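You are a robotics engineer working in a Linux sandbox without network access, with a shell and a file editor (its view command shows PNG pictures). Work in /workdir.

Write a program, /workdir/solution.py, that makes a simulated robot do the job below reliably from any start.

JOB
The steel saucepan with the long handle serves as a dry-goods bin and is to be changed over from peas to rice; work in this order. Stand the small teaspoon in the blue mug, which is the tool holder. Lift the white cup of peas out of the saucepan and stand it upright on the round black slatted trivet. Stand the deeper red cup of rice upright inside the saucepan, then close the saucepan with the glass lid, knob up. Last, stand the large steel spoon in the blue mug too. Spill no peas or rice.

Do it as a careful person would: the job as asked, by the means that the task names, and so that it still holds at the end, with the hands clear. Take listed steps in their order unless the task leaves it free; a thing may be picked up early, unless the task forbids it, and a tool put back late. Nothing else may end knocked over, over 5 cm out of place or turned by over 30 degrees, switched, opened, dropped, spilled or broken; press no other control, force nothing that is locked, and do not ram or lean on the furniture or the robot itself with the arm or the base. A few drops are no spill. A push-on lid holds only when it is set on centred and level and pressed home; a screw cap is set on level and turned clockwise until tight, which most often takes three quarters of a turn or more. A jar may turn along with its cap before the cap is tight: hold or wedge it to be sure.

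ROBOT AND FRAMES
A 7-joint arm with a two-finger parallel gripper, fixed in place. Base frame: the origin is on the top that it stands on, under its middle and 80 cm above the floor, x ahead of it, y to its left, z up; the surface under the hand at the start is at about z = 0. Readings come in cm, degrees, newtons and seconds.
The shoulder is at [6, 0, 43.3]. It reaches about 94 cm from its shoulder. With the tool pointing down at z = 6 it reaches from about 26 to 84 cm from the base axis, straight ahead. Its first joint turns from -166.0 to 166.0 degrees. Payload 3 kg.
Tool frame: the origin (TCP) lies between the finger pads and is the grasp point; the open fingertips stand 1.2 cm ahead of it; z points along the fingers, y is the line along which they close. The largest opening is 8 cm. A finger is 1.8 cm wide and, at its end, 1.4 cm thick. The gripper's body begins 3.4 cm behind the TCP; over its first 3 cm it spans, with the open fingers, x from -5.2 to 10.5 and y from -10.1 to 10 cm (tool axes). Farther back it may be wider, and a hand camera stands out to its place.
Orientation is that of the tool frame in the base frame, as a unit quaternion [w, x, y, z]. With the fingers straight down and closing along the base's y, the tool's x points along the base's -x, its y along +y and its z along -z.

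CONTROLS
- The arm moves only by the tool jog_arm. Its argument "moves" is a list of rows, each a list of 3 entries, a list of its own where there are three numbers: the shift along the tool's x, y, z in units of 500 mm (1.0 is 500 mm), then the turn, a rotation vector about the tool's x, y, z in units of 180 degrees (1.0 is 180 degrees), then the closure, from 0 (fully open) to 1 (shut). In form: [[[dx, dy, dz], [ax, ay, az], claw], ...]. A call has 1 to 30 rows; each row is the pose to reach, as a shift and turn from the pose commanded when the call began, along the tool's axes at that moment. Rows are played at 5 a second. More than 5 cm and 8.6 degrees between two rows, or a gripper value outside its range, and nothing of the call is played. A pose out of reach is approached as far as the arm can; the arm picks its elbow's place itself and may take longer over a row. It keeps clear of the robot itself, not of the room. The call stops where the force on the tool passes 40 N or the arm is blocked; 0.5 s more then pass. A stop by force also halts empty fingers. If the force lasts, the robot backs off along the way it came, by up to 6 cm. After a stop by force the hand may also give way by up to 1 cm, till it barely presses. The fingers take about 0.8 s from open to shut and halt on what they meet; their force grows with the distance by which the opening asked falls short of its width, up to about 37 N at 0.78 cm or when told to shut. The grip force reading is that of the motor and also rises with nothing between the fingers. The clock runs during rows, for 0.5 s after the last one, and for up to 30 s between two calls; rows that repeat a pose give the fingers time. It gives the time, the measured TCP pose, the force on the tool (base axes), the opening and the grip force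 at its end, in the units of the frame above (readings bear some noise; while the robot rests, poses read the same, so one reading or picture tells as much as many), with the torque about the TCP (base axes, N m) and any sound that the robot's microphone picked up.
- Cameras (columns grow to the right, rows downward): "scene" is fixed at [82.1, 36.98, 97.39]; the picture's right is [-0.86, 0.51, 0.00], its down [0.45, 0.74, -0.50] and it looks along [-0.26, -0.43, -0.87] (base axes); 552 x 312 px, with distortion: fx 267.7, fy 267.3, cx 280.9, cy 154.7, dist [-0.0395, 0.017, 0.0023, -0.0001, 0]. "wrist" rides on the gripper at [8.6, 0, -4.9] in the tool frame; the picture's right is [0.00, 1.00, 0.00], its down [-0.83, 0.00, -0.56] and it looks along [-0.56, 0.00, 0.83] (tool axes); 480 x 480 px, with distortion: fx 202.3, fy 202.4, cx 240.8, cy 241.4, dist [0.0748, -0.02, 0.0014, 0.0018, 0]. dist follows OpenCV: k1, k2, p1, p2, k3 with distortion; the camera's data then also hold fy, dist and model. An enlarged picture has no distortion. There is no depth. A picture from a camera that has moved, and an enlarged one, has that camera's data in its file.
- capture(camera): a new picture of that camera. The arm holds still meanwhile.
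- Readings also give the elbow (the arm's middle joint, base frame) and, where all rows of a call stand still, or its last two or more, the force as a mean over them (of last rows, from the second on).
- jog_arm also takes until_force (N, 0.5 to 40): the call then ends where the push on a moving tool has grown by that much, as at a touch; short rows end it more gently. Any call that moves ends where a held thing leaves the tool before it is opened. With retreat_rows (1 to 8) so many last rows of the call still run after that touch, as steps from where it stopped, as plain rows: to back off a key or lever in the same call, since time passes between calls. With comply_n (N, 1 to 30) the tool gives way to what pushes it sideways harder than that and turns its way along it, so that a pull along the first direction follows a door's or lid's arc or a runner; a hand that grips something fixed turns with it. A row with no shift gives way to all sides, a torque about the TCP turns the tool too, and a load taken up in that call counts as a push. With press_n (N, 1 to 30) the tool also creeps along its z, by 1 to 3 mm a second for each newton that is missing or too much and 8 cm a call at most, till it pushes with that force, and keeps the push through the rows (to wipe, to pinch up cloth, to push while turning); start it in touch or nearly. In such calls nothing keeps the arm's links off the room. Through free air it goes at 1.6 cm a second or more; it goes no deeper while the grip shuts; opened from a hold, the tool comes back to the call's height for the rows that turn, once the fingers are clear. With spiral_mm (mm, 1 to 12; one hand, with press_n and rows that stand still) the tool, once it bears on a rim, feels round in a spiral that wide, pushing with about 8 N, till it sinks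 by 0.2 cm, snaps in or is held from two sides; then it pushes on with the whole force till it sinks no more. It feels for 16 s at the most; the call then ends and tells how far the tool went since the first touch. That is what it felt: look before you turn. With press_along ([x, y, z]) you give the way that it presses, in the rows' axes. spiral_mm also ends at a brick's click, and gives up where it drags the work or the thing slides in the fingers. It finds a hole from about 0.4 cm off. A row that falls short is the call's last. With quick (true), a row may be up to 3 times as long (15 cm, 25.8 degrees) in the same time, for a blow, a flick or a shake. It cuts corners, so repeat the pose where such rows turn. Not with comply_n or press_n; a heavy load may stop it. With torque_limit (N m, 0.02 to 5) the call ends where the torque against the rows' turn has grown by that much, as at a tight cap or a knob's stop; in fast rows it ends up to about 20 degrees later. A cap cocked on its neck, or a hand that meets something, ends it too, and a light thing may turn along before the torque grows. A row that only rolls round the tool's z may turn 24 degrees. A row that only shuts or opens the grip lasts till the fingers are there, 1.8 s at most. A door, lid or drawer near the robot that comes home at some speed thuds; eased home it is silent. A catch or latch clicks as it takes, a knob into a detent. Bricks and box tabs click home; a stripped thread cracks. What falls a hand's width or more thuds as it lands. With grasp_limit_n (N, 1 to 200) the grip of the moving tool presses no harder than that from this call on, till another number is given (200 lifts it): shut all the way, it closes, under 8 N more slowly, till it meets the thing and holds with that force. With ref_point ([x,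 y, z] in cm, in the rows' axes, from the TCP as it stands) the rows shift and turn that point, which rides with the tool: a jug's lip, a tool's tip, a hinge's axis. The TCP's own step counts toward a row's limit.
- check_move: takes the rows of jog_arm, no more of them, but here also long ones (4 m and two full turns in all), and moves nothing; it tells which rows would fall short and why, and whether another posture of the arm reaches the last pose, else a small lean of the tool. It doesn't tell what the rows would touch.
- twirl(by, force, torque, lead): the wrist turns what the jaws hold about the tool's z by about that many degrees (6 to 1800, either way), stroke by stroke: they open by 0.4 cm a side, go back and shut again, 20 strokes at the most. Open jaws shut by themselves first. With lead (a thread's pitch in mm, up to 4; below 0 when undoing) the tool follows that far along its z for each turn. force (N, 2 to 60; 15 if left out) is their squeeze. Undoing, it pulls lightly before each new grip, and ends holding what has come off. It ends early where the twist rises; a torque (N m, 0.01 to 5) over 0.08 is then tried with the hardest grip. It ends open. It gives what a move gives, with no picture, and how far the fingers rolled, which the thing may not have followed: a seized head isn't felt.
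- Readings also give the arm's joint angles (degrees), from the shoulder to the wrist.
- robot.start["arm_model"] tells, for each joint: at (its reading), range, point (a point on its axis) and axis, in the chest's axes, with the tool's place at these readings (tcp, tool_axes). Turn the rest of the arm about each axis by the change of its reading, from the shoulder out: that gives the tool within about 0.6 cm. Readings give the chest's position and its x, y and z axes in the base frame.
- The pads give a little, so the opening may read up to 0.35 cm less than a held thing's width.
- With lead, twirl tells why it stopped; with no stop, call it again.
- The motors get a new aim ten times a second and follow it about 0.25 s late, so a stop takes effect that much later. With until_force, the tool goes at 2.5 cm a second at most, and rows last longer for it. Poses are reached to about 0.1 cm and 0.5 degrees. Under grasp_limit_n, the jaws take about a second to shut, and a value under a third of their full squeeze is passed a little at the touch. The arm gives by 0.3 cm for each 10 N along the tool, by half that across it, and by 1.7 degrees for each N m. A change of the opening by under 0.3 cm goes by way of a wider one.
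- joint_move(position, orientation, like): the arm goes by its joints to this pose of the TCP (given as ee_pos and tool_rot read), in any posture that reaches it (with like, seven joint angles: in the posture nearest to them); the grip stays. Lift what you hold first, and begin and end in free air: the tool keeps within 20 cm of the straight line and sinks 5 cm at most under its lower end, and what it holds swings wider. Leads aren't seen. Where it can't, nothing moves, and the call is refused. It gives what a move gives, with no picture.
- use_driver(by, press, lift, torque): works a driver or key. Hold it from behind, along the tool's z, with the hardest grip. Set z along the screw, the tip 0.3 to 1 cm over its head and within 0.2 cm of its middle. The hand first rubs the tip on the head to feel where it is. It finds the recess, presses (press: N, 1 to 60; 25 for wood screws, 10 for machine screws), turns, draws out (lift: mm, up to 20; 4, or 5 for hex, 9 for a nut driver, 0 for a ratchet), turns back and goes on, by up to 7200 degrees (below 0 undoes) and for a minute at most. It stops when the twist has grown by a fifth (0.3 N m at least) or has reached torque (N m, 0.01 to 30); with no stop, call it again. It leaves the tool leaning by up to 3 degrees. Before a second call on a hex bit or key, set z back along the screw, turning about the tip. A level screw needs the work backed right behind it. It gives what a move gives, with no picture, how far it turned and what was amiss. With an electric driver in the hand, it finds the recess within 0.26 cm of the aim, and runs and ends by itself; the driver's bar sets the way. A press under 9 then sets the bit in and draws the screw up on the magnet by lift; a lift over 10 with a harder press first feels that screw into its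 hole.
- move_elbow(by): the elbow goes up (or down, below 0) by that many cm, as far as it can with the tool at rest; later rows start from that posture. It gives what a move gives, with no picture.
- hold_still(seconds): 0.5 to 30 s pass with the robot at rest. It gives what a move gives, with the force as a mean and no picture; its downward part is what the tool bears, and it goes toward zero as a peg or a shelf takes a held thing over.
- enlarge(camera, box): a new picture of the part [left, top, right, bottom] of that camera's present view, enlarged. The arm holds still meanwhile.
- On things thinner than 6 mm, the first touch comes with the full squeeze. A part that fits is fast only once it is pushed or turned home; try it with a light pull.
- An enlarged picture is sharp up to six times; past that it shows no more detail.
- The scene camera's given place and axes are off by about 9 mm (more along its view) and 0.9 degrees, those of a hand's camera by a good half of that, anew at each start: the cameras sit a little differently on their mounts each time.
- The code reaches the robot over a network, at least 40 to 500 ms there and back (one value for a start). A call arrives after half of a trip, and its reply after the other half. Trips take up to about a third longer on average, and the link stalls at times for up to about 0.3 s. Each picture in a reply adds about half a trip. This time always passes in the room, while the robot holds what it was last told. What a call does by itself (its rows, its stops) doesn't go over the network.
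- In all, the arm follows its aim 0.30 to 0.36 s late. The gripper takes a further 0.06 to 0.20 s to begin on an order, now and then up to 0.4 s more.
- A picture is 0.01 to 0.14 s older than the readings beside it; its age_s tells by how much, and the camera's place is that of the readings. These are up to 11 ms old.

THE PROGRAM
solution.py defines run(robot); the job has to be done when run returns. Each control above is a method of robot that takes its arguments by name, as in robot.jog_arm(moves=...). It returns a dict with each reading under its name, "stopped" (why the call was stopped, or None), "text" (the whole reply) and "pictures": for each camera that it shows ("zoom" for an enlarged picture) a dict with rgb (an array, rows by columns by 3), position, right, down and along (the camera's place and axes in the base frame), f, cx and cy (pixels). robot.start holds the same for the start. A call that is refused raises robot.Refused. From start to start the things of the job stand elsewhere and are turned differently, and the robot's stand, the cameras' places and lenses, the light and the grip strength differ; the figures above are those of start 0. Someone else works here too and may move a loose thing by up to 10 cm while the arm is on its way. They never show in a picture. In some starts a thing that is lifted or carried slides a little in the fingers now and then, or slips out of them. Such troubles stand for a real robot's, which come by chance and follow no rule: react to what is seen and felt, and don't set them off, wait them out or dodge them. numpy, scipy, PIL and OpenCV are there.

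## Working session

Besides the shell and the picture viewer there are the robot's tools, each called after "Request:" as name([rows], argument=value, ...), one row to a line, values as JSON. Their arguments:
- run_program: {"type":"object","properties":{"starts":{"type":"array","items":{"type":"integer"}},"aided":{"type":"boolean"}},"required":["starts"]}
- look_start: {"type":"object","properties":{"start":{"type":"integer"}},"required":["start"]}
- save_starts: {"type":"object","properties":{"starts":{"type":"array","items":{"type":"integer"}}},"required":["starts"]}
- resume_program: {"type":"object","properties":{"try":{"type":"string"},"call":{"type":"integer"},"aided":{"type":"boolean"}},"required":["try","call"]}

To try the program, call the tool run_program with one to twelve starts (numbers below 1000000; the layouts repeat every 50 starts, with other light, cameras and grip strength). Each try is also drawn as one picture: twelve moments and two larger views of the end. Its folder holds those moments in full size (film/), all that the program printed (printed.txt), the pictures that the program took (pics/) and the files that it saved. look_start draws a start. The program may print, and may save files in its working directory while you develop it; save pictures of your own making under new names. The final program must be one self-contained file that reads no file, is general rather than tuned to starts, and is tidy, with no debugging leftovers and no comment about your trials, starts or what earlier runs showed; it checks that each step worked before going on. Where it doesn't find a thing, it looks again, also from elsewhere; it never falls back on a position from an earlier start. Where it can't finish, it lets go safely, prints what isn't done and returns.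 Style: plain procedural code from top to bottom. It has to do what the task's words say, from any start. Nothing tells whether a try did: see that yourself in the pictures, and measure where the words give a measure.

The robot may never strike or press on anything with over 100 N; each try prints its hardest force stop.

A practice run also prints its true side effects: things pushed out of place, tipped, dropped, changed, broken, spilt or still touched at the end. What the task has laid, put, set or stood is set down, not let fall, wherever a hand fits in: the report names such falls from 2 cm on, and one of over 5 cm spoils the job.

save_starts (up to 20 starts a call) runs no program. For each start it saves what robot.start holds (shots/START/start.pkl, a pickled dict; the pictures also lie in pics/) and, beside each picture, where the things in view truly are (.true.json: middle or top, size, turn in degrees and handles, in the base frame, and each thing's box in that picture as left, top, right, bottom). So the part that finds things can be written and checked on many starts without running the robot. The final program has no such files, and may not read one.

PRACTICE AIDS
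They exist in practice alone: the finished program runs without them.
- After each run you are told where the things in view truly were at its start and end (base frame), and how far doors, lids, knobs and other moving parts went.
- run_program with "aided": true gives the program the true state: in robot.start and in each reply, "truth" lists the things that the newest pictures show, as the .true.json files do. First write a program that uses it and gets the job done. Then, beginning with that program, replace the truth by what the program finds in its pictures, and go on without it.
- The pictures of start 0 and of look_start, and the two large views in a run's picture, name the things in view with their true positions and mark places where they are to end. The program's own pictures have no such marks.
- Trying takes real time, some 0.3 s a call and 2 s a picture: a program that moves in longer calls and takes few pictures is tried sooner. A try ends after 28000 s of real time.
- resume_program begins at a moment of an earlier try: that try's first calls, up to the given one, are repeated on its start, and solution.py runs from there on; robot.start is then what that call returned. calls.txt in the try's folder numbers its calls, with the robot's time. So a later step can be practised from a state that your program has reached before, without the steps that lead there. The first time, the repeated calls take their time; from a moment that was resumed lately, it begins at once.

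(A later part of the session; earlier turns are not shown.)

View /workdir/dev/a.png

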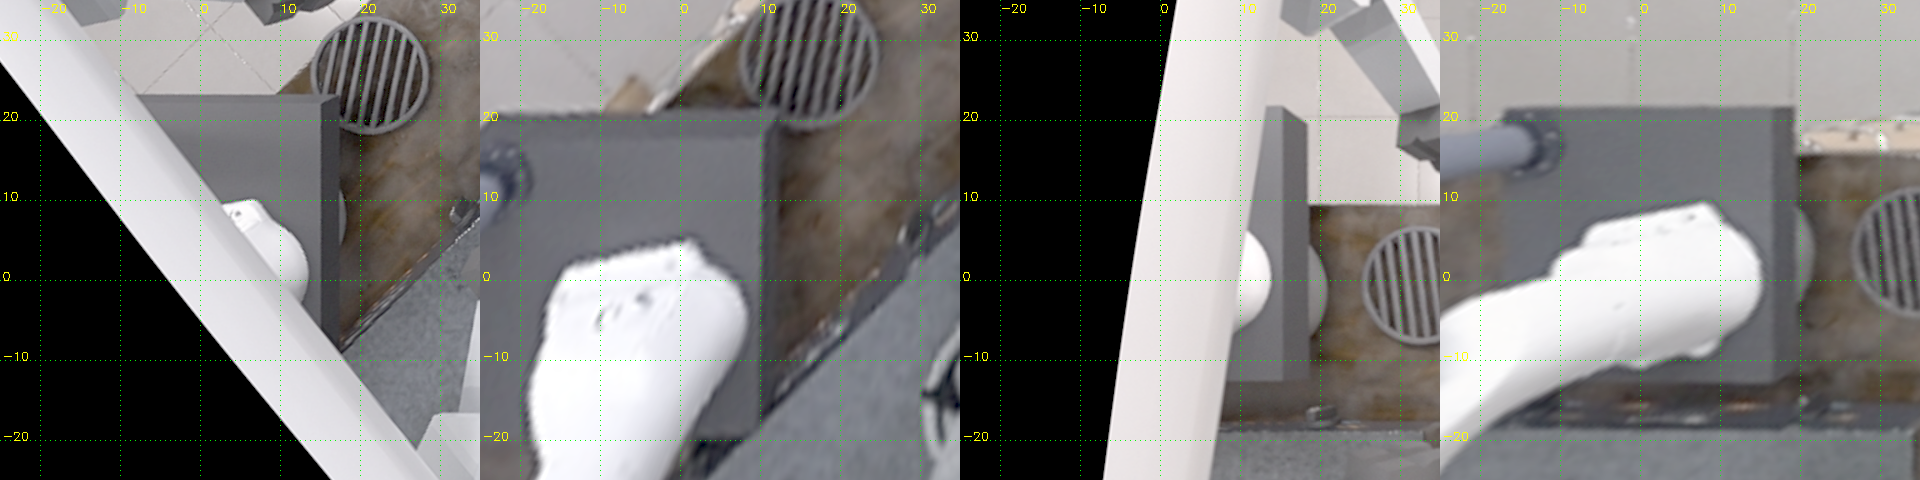

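```bash
cd /workdir; wc -l dev/parts/*; cat dev/parts/1_geometry.py dev/parts/2_vision.py
```

```text
  122 dev/parts/1_geometry.py
  160 dev/parts/2_vision.py
  197 dev/parts/3_arm.py
  166 dev/parts/4_find.py
  364 dev/parts/5_skills.py
  117 dev/parts/6_walk.py
   79 dev/parts/7_run.py
 1205 total
"""Change a saucepan over from peas to rice.

Lengths are in cm, angles in degrees, forces in N. A tool pose is [x, y, z, yaw, lean, roll]: the tool points down
with its camera opposite to the bearing of the yaw; the lean swings its fingers towards that bearing, the roll to
the left of it. The spot of a thing is [x, y, z of its foot, yaw].
"""
from itertools import product
from types import SimpleNamespace

import cv2
import numpy as np
from scipy.optimize import least_squares
from scipy.spatial.transform import Rotation


class Trouble(Exception):
    """A step of the job could not be done."""


# ---------------------------------------------------------------- geometry

DOWN = np.diag([-1.0, 1.0, -1.0])
UP = np.array([0.0, 0.0, 1.0])


def unit(angle):
    """The level unit vector(s) of that bearing."""
    angle = np.radians(angle)
    return np.stack([np.cos(angle), np.sin(angle), np.zeros_like(angle)], -1)


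def bearing(vector):
    return np.degrees(np.arctan2(vector[..., 1], vector[..., 0]))


def span(vector):
    """The level length of the vector(s)."""
    return np.hypot(vector[..., 0], vector[..., 1])


def wrap(angle):
    return (angle + 180.0) % 360.0 - 180.0


def turning(axis, angle):
    return Rotation.from_rotvec(np.multiply(axis, angle), degrees=True).as_matrix()


def pose(place, yaw, lean=0.0, roll=0.0):
    return np.array([*place[:3], yaw, lean, roll], float)


def shifted(tool, shift):
    return tool + np.r_[shift, 0.0, 0.0, 0.0]


def axes(tool):
    """The tool's x, y and z axes as the columns of a matrix."""
    return turning(UP, tool[3]) @ turning([tool[5], -tool[4], 0.0], 1.0) @ DOWN


def pose_with_axes(place, frame, yaw_near):
    toward, tilt = bearing(frame[:, 2]), np.degrees(np.arccos(np.clip(-frame[2, 2], -1, 1)))
    yaw = bearing(turning(unit(toward + 90), tilt) @ frame @ DOWN[0])
    return pose(place, yaw_near + wrap(yaw - yaw_near), *tilt * unit(toward - yaw)[:2])


def placed(points, spots):
    """Points of a thing in the base frame, for one spot or for each of several."""
    spots = np.asarray(spots, float)[..., None, :]
    ahead, left = unit(spots[..., 3]), unit(spots[..., 3] + 90)
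    return spots[..., :3] + points[:, :1] * ahead + points[:, 1:2] * left + points[:, 2:] * UP


def ring(radius, height, count=72):
    return radius * unit(np.linspace(0, 360, count + 1)) + height * UP


def subdivided(points, parts):
    steps = np.linspace(0, len(points) - 1, parts * (len(points) - 1) + 1)
    return np.stack([np.interp(steps, np.arange(len(points)), column) for column in np.transpose(points)], -1)


# ---------------------------------------------------------------- the things of the job

SPOON_SIDE = np.array([(-9.5, 0, 0.2), (-9.4, 0.4, 0.2), (-9, 0.62, 0.2), (-7.5, 0.63, 0.15), (-6, 0.62, 0.3),
                       (-4, 0.56, 0.6), (-2, 0.47, 0.95), (0, 0.38, 1.35), (2, 0.34, 1.6), (3.3, 0.45, 1.45),
                       (4, 1.35, 1.4), (5, 1.87, 1.4), (6.2, 2.02, 1.4), (7.5, 1.8, 1.38), (8.6, 1.25, 1.35),
                       (9.3, 0.6, 1.35), (9.47, 0, 1.35)])
SPOON_EDGE = subdivided(np.vstack([SPOON_SIDE, SPOON_SIDE[-2::-1] * [1, -1, 1]]), 3)
SPOON_SCALE = {"large spoon": 1.0, "teaspoon": 0.74}
OUTLINES = {
    "pea cup": [ring(4.85, 7.4)],
    "rice cup": [ring(4.55, 8.5)],
    "mug": [ring(3.95, 9.5)],
    "saucepan": [ring(8.95, 9.2)],
    "lid": [ring(9.05, 1.0), ring(7.85, 1.0)],
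    "trivet": [ring(8.95, 1.6), ring(8.2, 1.7)],
    "large spoon": [SPOON_EDGE],
    "teaspoon": [SPOON_EDGE * SPOON_SCALE["teaspoon"]],
}
MUG_HANDLE = np.array([(5.6, 0, 7.9), (6.6, 0, 7.3), (7.2, 0, 6.2), (7.2, 0, 5), (6.6, 0, 3.8)])
COLOUR_CHANNEL = {"rice cup": 0, "pea cup": 1, "mug": 2}

# The room that each thing takes, as upright cylinders: x, y, top, radius.
SPOON_BULK = np.array([(-8.8, 0, 0.3, 0.7), (-7, 0, 0.3, 0.7), (-5, 0, 0.5, 0.7), (-3, 0, 0.9, 0.7), (-1, 0, 1.3, 0.7),
                       (1, 0, 1.6, 0.7), (3, 0, 1.8, 0.7), (5.5, 0, 1.5, 2), (7.5, 0, 1.5, 2)])
BULK = {
    "pea cup": np.array([(0, 0, 7.5, 4.8)]),
    "rice cup": np.array([(0, 0, 8.5, 4.5)]),
    "mug": np.array([(0, 0, 9.5, 4), (5.8, 0, 8.6, 2.4)]),
    "saucepan": np.array([(0, 0, 9.3, 9)]),
    "lid": np.array([(0, 0, 1.4, 9), (0, 0, 2.1, 7), (0, 0, 2.7, 5.5), (0, 0, 3.1, 4), (0, 0, 5.8, 2)]),
    "trivet": np.array([(0, 0, 1.8, 9)]),
    "large spoon": SPOON_BULK,
    "teaspoon": SPOON_BULK * SPOON_SCALE["teaspoon"],
}
PAN_FLOOR, TRIVET_TOP, LID_SEAT, MUG_FLOOR = 0.5, 1.8, 9.1, 0.7
CUP_WALLS = {"pea cup": (4.5, 6.9, 8.0), "rice cup": (4.2, 7.5, 6.5)}    # radius, height and slope where it is pinched
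KNOB_HEIGHT = 5.0
GRIP_WIDTHS = {"pea cup": (0.06, 1.2), "rice cup": (0.06, 1.2), "lid": (1.5, 4.6),
               "large spoon": (0.45, 4.3), "teaspoon": (0.45, 1.3)}


# ---------------------------------------------------------------- vision

CELL = 0.25


def mounted(view, mount):
    """Set the view's camera to its given place and axes, corrected by the mount's shift and turn."""
    given = np.stack([view.given["right"], view.given["down"], view.given["along"]], 1)
    view.place = view.given["position"] + given @ mount[:3]
    view.axes = given @ turning(mount[3:], 1.0)
    return view


def read_view(picture, mount):
    """A picture with its edges (strength, at twice the angle of the normal) and its red, green and blue parts."""
    rgb = cv2.GaussianBlur(picture["rgb"].astype(np.float32), (0, 0), 0.7)
    tone = 2 * np.sqrt(rgb + 4)
    slope = cv2.Sobel(tone, -1, 1, 0) + 1j * cv2.Sobel(tone, -1, 0, 1)
    size = np.sqrt(np.mean(abs(slope) ** 2, 2)) + 1e-6
    edges = np.mean(slope ** 2, 2) / (size * (size + 6))
    others = np.maximum(np.roll(rgb, 1, 2), np.roll(rgb, 2, 2))
    colours = rgb > np.float32([1.7, 1.2, 1.4]) * others + 4
    layers = np.dstack([edges.real, edges.imag, np.ones_like(size)]).astype(np.float32)
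    layers[440:] = 0    # the gripper's own body
    return mounted(SimpleNamespace(given=picture, layers=layers, colours=colours.astype(np.float32)), mount)


def pixels(view, points):
    """Where points show in the picture, as column + i * row."""
    seen = (points - view.place) @ view.axes
    x, y = (np.clip(seen[..., k] / np.maximum(seen[..., 2], 1e-3), -1.4, 1.4) for k in (0, 1))
    lens = view.given
    k1, k2, p1, p2, k3 = lens["dist"]
    r = x * x + y * y
    swell = 1 + r * (k1 + r * (k2 + r * k3))
    return (lens["cx"] + lens["f"] * (x * swell + 2 * p1 * x * y + p2 * (r + 2 * x * x))
            + 1j * (lens["cy"] + lens["fy"] * (y * swell + 2 * p2 * x * y + p1 * (r + 2 * y * y))))


def blank_out(view, image, points):
    """Clear the part of one of a view's images that a body with these corners covers."""
    at = pixels(view, points)
    cv2.fillConvexPoly(image, cv2.convexHull(np.int32([at.real, at.imag]).T.copy()), 0)
    return image


def sample(image, at):
    return cv2.remap(image, at.real.astype(np.float32), at.imag.astype(np.float32), cv2.INTER_LINEAR)


def agreement(views, curves):
    """How well curves (each: trials x points x 3) run along the pictures' edges, from -1 to 1 for each trial."""
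    total = count = full = 0
    for view, curve in product(views, curves):
        at = pixels(view, curve)
        found = sample(view.layers, (at[:, 1:] + at[:, :-1]) / 2)
        normal = -np.exp(2j * np.angle(np.diff(at)))
        total = total + np.sum(found[..., 0] * normal.real + found[..., 1] * normal.imag, 1)
        count = count + np.sum(found[..., 2], 1)
        full += at.shape[1]
    return total / np.maximum(count, 0.6 * full)


def climb(views, curves_of, start, steps, first=3):
    """The parameters near start whose curves agree best with the views, and that agreement."""
    best = np.array(start, float)
    for scale, count in ((1, first), (0.5, 2), (0.25, 2), (0.12, 2)):
        offsets = product(*[np.arange(-count, count + 1) * step * scale if step else [0] for step in steps])
        trials = best + np.array(list(offsets))
        scores = agreement(views, curves_of(trials))
        best = trials[scores.argmax()]
    return best, scores.max()


def refine(views, name, spot, first=3):
    steps = (0.2, 0.2, 0, 1.5 if name in SPOON_SCALE else 0)
    return climb(views, lambda spots: [placed(curve, spots) for curve in OUTLINES[name]], spot, steps, first)


def level_grid(centre, half, height):
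    ticks = np.arange(-round(half / CELL), round(half / CELL) + 1) * CELL
    return np.stack(np.broadcast_arrays(centre[0] + ticks, centre[1] + ticks[:, None], height), -1)


def edges_from_above(views, grid):
    """The edges of all views, laid onto a level grid."""
    total = count = 0
    for view in views:
        at = pixels(view, grid)
        found = sample(view.layers, at)
        normal = np.sqrt(found[..., 0] + 1j * found[..., 1])
        per_y, per_x = np.gradient(at)
        level = np.arctan2((normal.conj() * per_y).real, (normal.conj() * per_x).real)
        total = total + abs(normal) ** 2 * np.exp(2j * level)
        count = count + found[..., 2]
    field = total / np.maximum(count, 0.6 * len(views))
    return cv2.GaussianBlur(np.dstack([field.real, field.imag]).astype(np.float32), (0, 0), 0.7)


def colour_share(views, name, grid):
    """How much of the thing's colour the views show around each cell of the grid."""
    share = np.mean([sample(view.colours, pixels(view, grid))[..., COLOUR_CHANNEL[name]] for view in views], 0)
    return cv2.GaussianBlur(share, (0, 0), 4 / CELL)


def search(views, name, around, half, taken=()):
    """The best spot for a thing within half of a spot, and its agreement; taken lists (place, radius) to leave out."""
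    curves = OUTLINES[name]
    rim = int(span(curves[0]).max() / CELL) + 2
    grid = level_grid(around, half + rim * CELL, around[2] + curves[0][:, 2].mean())
    field = edges_from_above(views, grid)
    for place, radius in taken:
        field[span(grid - place[:3]) < radius] = 0
    grid = grid[rim:-rim, rim:-rim]
    scores, yaws = np.full(grid.shape[:2], -1, np.float32), np.zeros(grid.shape[:2])
    for yaw in range(0, 360, 4) if name in SPOON_SCALE else [around[3]]:
        stencil = np.zeros((2 * rim + 1, 2 * rim + 1, 2), np.float32)
        for curve in curves:
            curve = placed(curve, [0, 0, 0, yaw])
            column, row = np.rint((curve[1:, :2] + curve[:-1, :2]).T / 2 / CELL).astype(int) + rim
            np.add.at(stencil, (row, column), -unit(2 * bearing(np.diff(curve, axis=0)))[:, :2] / len(curve))
        match = cv2.matchTemplate(field, stencil, cv2.TM_CCORR) / len(curves)
        yaws[match > scores] = yaw
        scores = np.maximum(scores, match)
    if name in COLOUR_CHANNEL:
        scores *= np.minimum(1, colour_share(views, name, grid - 4 * UP) / 0.1)
    fits = []
    for _ in range(4):
        cell = np.unravel_index(scores.argmax(), scores.shape)
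        if scores[cell] > 0.1 or not fits:
            fits.append(refine(views, name, [*grid[cell][:2], around[2], yaws[cell]]))
        scores[span(grid - grid[cell]) < 1.5] = -1
    return max(fits, key=lambda fit: fit[1])


def calibrate(views, spots, mount, first):
    """The mount of the hand camera with which all views see the round things at the same spots."""
    sightings = []
    for view, (index, name) in product(views, enumerate(spots)):
        spot, score = refine([view], name, spots[name], first)
        if score > 0.45:
            height = spot[2] + OUTLINES[name][0][0, 2]
            sightings.append((view, index, height, pixels(view, np.r_[spot[:2], height])))

    def misses(guess):
        for view in views:
            mounted(view, guess[:6])
        centres = guess[6:].reshape(-1, 2)
        off = np.array([pixels(view, np.r_[centres[k], height]) - at for view, k, height, at in sightings])
        return np.r_[off.real, off.imag, 0.3 * guess[:6]]

    guess = np.r_[mount, np.ravel([spot[:2] for spot in spots.values()])]
    for tolerance in (2.0, 0.5):
        guess = least_squares(misses, guess, loss="cauchy", f_scale=tolerance).x
    misses(guess)
    for spot, centre in zip(spots.values(), guess[6:].reshape(-1, 2)):
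        spot[:2] = centre
    return guess[:6]
```

```bash
cd /workdir; cat dev/parts/3_arm.py dev/parts/4_find.py
```

```text
# ---------------------------------------------------------------- the arm and the room it needs

SHOULDER = np.array([6.0, 0.0, 43.3])
ARM_LENGTH, HAND_LENGTH, WRIST_OFFSET = 71.9, 20.7, 8.8
FINGERTIP = 1.2
FULL_GRIP = 200
FINGERS_TOGETHER = 0.2

# The hand as balls in the tool frame: x, y, z, radius.
HAND = np.array([(x, y, z, r) for x in (-3.1, 3.1) for y in np.linspace(-10.1, 10.1, 9) for z, r in ((-3.4, 0), (-9.3, 1.2))]
                + [(x, y, z, 0) for x in (-5.2, 7, 10.5) for y in (-4, 0, 4) for z in (-3.4, -9)]
                + [(0, 0, z, 5.5) for z in (-13, -18, -24)])


def outward(place):
    return bearing(place[:3] - SHOULDER)


def distance(place):
    return span(place[:3] - SHOULDER)


def wrist_yaw(yaw, place):
    """The same yaw, counted from the middle of the range that the wrist has at that place."""
    return outward(place) + 45 + wrap(yaw - outward(place) - 45)


def wrist_place(tool):
    along = axes(tool)[:, 2]
    top = tool[:3] - HAND_LENGTH * along
    inward = np.cross(along, np.cross(SHOULDER - top, along))
    return top + WRIST_OFFSET * inward / np.linalg.norm(inward)


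def in_reach(*poses, spare=0.4, wrist_turn=158):
    return all(np.linalg.norm(wrist_place(tool) - SHOULDER) < ARM_LENGTH - spare
               and abs(tool[3] - outward(tool) - 45) < wrist_turn for tool in poses)


def obstacles(job, without=()):
    """The cylinders of all things that stand or lie about."""
    rows = [np.c_[placed(BULK[name][:, :3], spot), BULK[name][:, 3]]
            for name, spot in job.spots.items() if name not in without and name != job.held]
    if job.in_mug and "mug" not in without:
        rows.append([[*job.spots["mug"][:2], 20 * SPOON_SCALE[job.in_mug[-1]], 5.5]])
    return np.vstack(rows)


def gap(balls, cylinders):
    beside = np.maximum(span(balls[:, None] - cylinders) - cylinders[:, 3], 0)
    above = np.maximum(balls[:, None, 2] - cylinders[:, 2], 0)
    return np.min(np.hypot(beside, above) - balls[:, 3:])


def carried(balls, tool):
    return np.c_[tool[:3] + balls[:, :3] @ axes(tool).T, balls[:, 3]]


def clearance(job, poses, opening=0.0, touching=()):
    """How near hand, wrist and forearm come to anything at these poses. The fingers may meet what touching names."""
    everything, untouched = obstacles(job), obstacles(job, touching)
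    fingers = np.array([(0, side * (opening / 2 + out), z, 1) for side in (-1, 1) for out, z in ((0.6, 0.2), (1.4, -2.4))])
    least = np.inf
    for tool in poses:
        wrist = wrist_place(tool)
        forearm = [(*(wrist + part * (SHOULDER - wrist)), 6.5) for part in (0, 0.1, 0.2, 0.3)]
        body = np.vstack([carried(HAND, tool), forearm])
        least = min(least, gap(body, everything), np.min(body[:, 2] - body[:, 3]), gap(carried(fingers, tool), untouched))
    return least


def between(start, stops, step, turn):
    """Poses from start through the stops, no farther apart than step and turn."""
    path = []
    for stop in stops:
        change = stop - start
        count = max(np.linalg.norm(change[:3]) / step, (abs(change[3]) + np.hypot(*change[4:])) / turn, 0.5)
        path += list(np.linspace(start, stop, int(np.ceil(count - 1e-6)) + 1)[1:])
        start = stop
    return path


def as_rows(job, path):
    """Poses as rows of a call; the rotation vectors run on past half a turn without a jump."""
    frame, rows, last = axes(job.tool), [], np.zeros(3)
    for tool in path:
        turn = Rotation.from_matrix(frame.T @ axes(tool)).as_rotvec() / np.pi
        last = min(turn, turn * (1 - 2 / max(np.linalg.norm(turn), 1e-6)), key=lambda way: np.linalg.norm(way - last))
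        rows.append([((tool[:3] - job.tool[:3]) @ frame / 50).tolist(), last.tolist(), 1 - job.opening / 8])
    return rows


def note(job, reply, yaw_near):
    w, x, y, z = reply["tool_rot"]
    job.reply = reply
    job.tool = pose_with_axes(reply["ee_pos"], Rotation.from_quat([x, y, z, w]).as_matrix(), yaw_near)


def jog(job, *stops, step=3.8, turn=7.5, rest=1, **options):
    """Move through the poses; False if a force or the arm's reach ended the move."""
    path = list(stops) or [job.tool]
    while path:
        path = between(job.tool, path, step, turn)
        part, path = path[:20], path[20:]
        note(job, job.robot.jog_arm(moves=as_rows(job, part + part[-1:] * (0 if path else rest)), **options), part[-1][3])
        if job.held and (not holds(job) or "left the tool" in str(job.reply["stopped"])):
            lost, job.held = job.held, None
            raise Trouble(f"the {lost} slipped out of the fingers")
        if job.reply["stopped"] or "out of reach" in job.reply["text"]:
            return False
    return True


def go(job, *stops, **options):
    if not jog(job, *stops, **options):
        raise Trouble(f"the arm was held up ({job.reply['stopped'] or 'out of reach'})")


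def touch(job, stop, force, step=0.15):
    """Feel towards a pose; True if something was met on the way."""
    return not jog(job, stop, step=step, until_force=force) and bool(job.reply["stopped"])


def grip(job, force=FULL_GRIP):
    job.opening = 0.0
    jog(job, rest=3, grasp_limit_n=force)


def holds(job):
    least, most = GRIP_WIDTHS[job.held]
    return least < job.reply["grip_width"] < most


def release(job, opening):
    job.held, job.load, job.opening = None, None, opening
    jog(job, rest=3, grasp_limit_n=FULL_GRIP)


def withdraw(job, shift):
    """Take the fingers out of a narrow place, then open them and rise."""
    jog(job, shifted(job.tool, shift), step=1)
    job.opening = 8.0
    jog(job, shifted(job.tool, 8 * UP))


def route(job, goal):
    """The lowest way up, across and down to a pose on which the hand and what it holds stay clear."""
    lowest = max(job.tool[2], goal[2])
    for height in np.arange(lowest, max(lowest, 40) + 1, 3):
        stops = [shifted(tool, (height - tool[2]) * UP) for tool in (job.tool, goal)]
        across = stops[:1] + between(stops[0], stops[1:], 3, 12)
        least = clearance(job, across, 8)
        if job.held:
            balls = np.vstack([carried(job.load, tool) for tool in across])
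            least = min(least, gap(balls, obstacles(job)), np.min(balls[:, 2] - balls[:, 3]))
        if least > 2:
            break
    return stops + [goal]


def arm_can(job, stops):
    """Ask the robot whether its joints allow the way through these poses."""
    reply = job.robot.check_move(moves=as_rows(job, between(job.tool, stops, 25, 40)[:30]))
    return "every row is in reach" in reply["text"]


def travel(job, goal):
    if np.linalg.norm(goal[:3] - job.tool[:3]) < 2 and np.abs(goal[3:] - job.tool[3:]).max() < 8:
        go(job, goal)
    else:
        go(job, *route(job, goal))
        note(job, job.robot.move_elbow(by=30), goal[3])


def straighten_arm(job):
    """Near its base the arm may wind its shoulder round; unwind it high over the counter."""
    if not job.held and abs(job.reply["joint angles"][2]) > 50:
        jog(job, shifted(job.tool, max(0, 40 - job.tool[2]) * UP))
        home = pose(50 * unit(job.edge[3] - 90) + 42 * UP, job.edge[3] - 45)
        x, y, z, w = Rotation.from_matrix(axes(home)).as_quat().tolist()
        like = [job.edge[3] - 90, 10, 0, 110, 0, 60, -45]
        note(job, job.robot.joint_move(position=home[:3].tolist(), orientation=[w, x, y, z], like=like), home[3])


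def choose(job, plans):
    """Of (cost, poses), the poses of the cheapest that the arm can travel to and follow; None if there is none."""
    for _, poses in sorted(plans, key=lambda plan: plan[0])[:25]:
        if arm_can(job, route(job, poses[0]) + poses[1:]):
            return poses
    return None


def effort(job, tool):
    """A cost for a pose: leaning the hand, and turning it from where it is."""
    return np.hypot(*tool[4:]) / 20 + abs(tool[3] - job.tool[3]) / 300


# ---------------------------------------------------------------- finding things

SEEN = 0.42     # the agreement from which a thing counts as found

# Distance from the base, bearing, height, yaw and lean (camera up) of the poses that overlook the counter.
OVERLOOKS = [(58, 18, 42, -90, 12), (48, 15, 43, 0, 14), (50, -10, 43, 0, 14),
             (62, -8, 42, 90, 15), (52, 0, 42, 180, 25), (74, 8, 38, 180, 42)]


def look(job):
    """A view of the hand camera, without the parts that the fingers or a held cup hide."""
    view = read_view(job.robot.capture(camera="wrist")["pictures"]["wrist"], job.mount)
    finger = np.array([(x, job.reply["grip_width"] / 2 + y, z, 0) for x in (-1.1, 1.1)
                       for y, z in ((-0.1, 1.3), (1.6, 1.3), (-0.1, -3), (3, -3))])
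    for balls in [finger, finger * [1, -1, 1, 1]] + ([job.load] if job.held in CUP_WALLS else []):
        blank_out(view, view.layers, carried(balls, job.tool)[:, :3])
    return view


def overlook(job, heading, stations):
    views = []
    for radius, side, height, yaw, lean in stations:
        jog(job, pose(radius * unit(heading + side) + height * UP, heading + side + yaw, -lean))
        views.append(look(job))
    return views


def coloured_spot(views, name, around):
    grid = level_grid(around, 55, 4.5)
    share = colour_share(views, name, grid)
    return np.r_[grid[np.unravel_index(share.argmax(), share.shape)][:2], 0, 0]


def taken_by_others(job, name):
    """The places where other things would mislead the search for this one."""
    alike = {"lid": ["trivet"], "trivet": ["lid"], "pea cup": ["rice cup", "mug"], "rice cup": ["mug"]}
    others = ["lid", "trivet", "saucepan", *SPOON_SCALE] if name in SPOON_SCALE else alike.get(name, [])
    return [(placed(cylinder[None, :3], job.spots[other])[0], cylinder[3] + 0.3)
            for other in others if other not in (name, job.held) and other in job.spots for cylinder in BULK[other]]


def counter_edge(views, spots):
    """The counter's front edge, which runs past the trivet and the lid: a point on it and the bearing across it."""
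    middle = (spots["trivet"][:3] + spots["lid"][:3]) / 2
    across = bearing(spots["lid"] - spots["trivet"]) + 90
    if unit(across) @ (middle - spots["saucepan"][:3]) < 0:
        across += 180
    line = np.linspace([0, -35, 0], [0, 35, 0], 60)
    (offset, across), score = climb(
        views, lambda trials: [placed(line, np.c_[middle + trials[:, :1] * unit(trials[:, 1]), trials[:, 1]])],
        [14, across], (0.35, 0.6), 34)
    return np.r_[middle + offset * unit(across), across], score


def handle_bearing(views, mug):
    """The way that the mug's handle points."""
    trials = np.array([[*mug[:3], yaw] for yaw in range(0, 360, 4)])
    body = placed(np.vstack([ring(4.4, 0), ring(4.4, 9.5)]), mug)
    blue = [sample(blank_out(view, view.colours.copy(), body), pixels(view, placed(MUG_HANDLE, trials))) for view in views]
    return trials[np.mean(blue, (0, 2))[:, COLOUR_CHANNEL["mug"]].argmax(), 3]


def depth(job, places):
    """How far places lie in from the counter's front edge."""
    return (job.edge[:3] - places[..., :3]) @ unit(job.edge[3])


def read_survey(job, views, middle):
    """Find all things and the hand camera's true mount; returns the names of what stayed doubtful."""
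    job.spots = spots = {name: coloured_spot(views, name, middle) for name in COLOUR_CHANNEL}
    spots["saucepan"] = spots["pea cup"].copy()
    spots["pea cup"][2] = PAN_FLOOR
    job.mount = calibrate(views, spots, job.mount, 18)
    first = search(views, "trivet", middle, 60)[0]
    second = search(views, "trivet", middle, 60, [(first, 10)])[0]
    slats = [np.linalg.norm(edges_from_above(views, level_grid(spot, 5, TRIVET_TOP)).mean((0, 1))) for spot in (first, second)]
    spots["trivet"], spots["lid"] = (first, second) if slats[0] > slats[1] else (second, first)
    job.mount = calibrate(views, spots, job.mount, 7)
    spots["mug"][3] = handle_bearing(views, spots["mug"])
    scores = {name: max(refine([view], name, spot)[1] for view in views) for name, spot in spots.items()}
    job.edge, scores["counter's edge"] = counter_edge(views, spots)
    for name in SPOON_SCALE:
        spots[name], scores[name] = search(views, name, middle, 42, taken_by_others(job, name))
    return [name for name, score in scores.items() if score < 0.9 * SEEN]


def survey(job):
    scene = job.robot.start["pictures"]["scene"]
    watched = scene["position"] - scene["along"] * scene["position"][2] / scene["along"][2]
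    go(job, shifted(job.tool, (43 - job.tool[2]) * UP))
    views = overlook(job, bearing(watched) - 10, OVERLOOKS[1:2])
    heading = bearing(coloured_spot(views + [read_view(scene, np.zeros(6))], "pea cup", watched)) + 10
    for swing in (0, 14, -14):
        doubtful = read_survey(job, overlook(job, heading + swing, OVERLOOKS), np.r_[65 * unit(heading), 0])
        if not doubtful:
            return
    raise Trouble("not found: " + ", ".join(doubtful))


def viewpoints(job, place, away):
    """Plans for poses that have a place in the middle of the picture, best from a side other than those in away."""
    plans = []
    for yaw, lean, far in product(range(-90, 181, 45), (-40, -20, 0, 20), (30, 40, 52)):
        tool = pose(place, outward(place) + yaw, lean)
        tool[:3] -= axes(tool) @ ([8.6, 0, -4.9] + far * np.array([-0.45, 0, 0.89]))
        if tool[2] > 20 and distance(tool) > 32 and depth(job, tool) < 42 and in_reach(tool, spare=2):
            near = sum(max(0, 25 - np.linalg.norm(tool[:3] - other[:3])) for other in away)
            plans.append((far / 10 + abs(lean + 25) / 25 + near / 4 + abs(tool[3] - job.tool[3]) / 300, [tool]))
    return plans


def sight(job, views, name, half, feet):
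    """Search the views for a thing with its foot at one of those heights, and note where it is."""
    around = job.spots[name]
    fits = [search(views, name, np.r_[around[:2], foot, around[3]], half, taken_by_others(job, name)) for foot in feet]
    spot, score = max(fits, key=lambda fit: fit[1])
    if score > SEEN:
        job.spots[name] = spot
    return score > SEEN


def locate(job, name):
    """Find a thing near where it was last seen; failing that, look from elsewhere and farther around."""
    if not sight(job, [look(job)], name, 12, job.spots[name][2:3]):
        look_around_for(job, name)


def look_around_for(job, name):
    feet = {"lid": (0, LID_SEAT), "pea cup": (0, TRIVET_TOP), "rice cup": (0, PAN_FLOOR)}.get(name, (0,))
    stood, views = [job.tool], []
    for half in (20, 30, 45, 45):
        poses = choose(job, viewpoints(job, job.spots[name][:3], stood))
        if poses:
            travel(job, poses[0])
            stood.append(job.tool)
            views.append(look(job))
            if sight(job, views[-1:], name, half, feet) or sight(job, views, name, half, feet):
                return
    raise Trouble(f"the {name} is not to be seen")


def check_unmoved(job, name):
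    """A last look from close by, before the hand acts on where a thing was seen."""
    views, spot = [look(job)], job.spots[name]
    found, score = search(views, name, spot, 11, taken_by_others(job, name))
    if span(found - spot) > 1 and score > max(SEEN, refine(views, name, spot)[1]) + 0.1:
        job.spots[name] = found
        raise Trouble(f"the {name} has moved")


def line_up(job, name, planner, *details):
    """Go to the first pose of a plan, look at the thing from there and plan anew, until the thing stays where it was seen."""
    for _ in range(4):
        poses, before = planner(job, *details), job.spots[name]
        if poses is None:
            look_around_for(job, name)
            break
        travel(job, poses[0])
        locate(job, name)
        poses = span(job.spots[name] - before) < 1.5 and planner(job, *details)
        if poses:
            travel(job, poses[0])
            return poses
    raise Trouble(f"the hand finds no way to the {name}")
```

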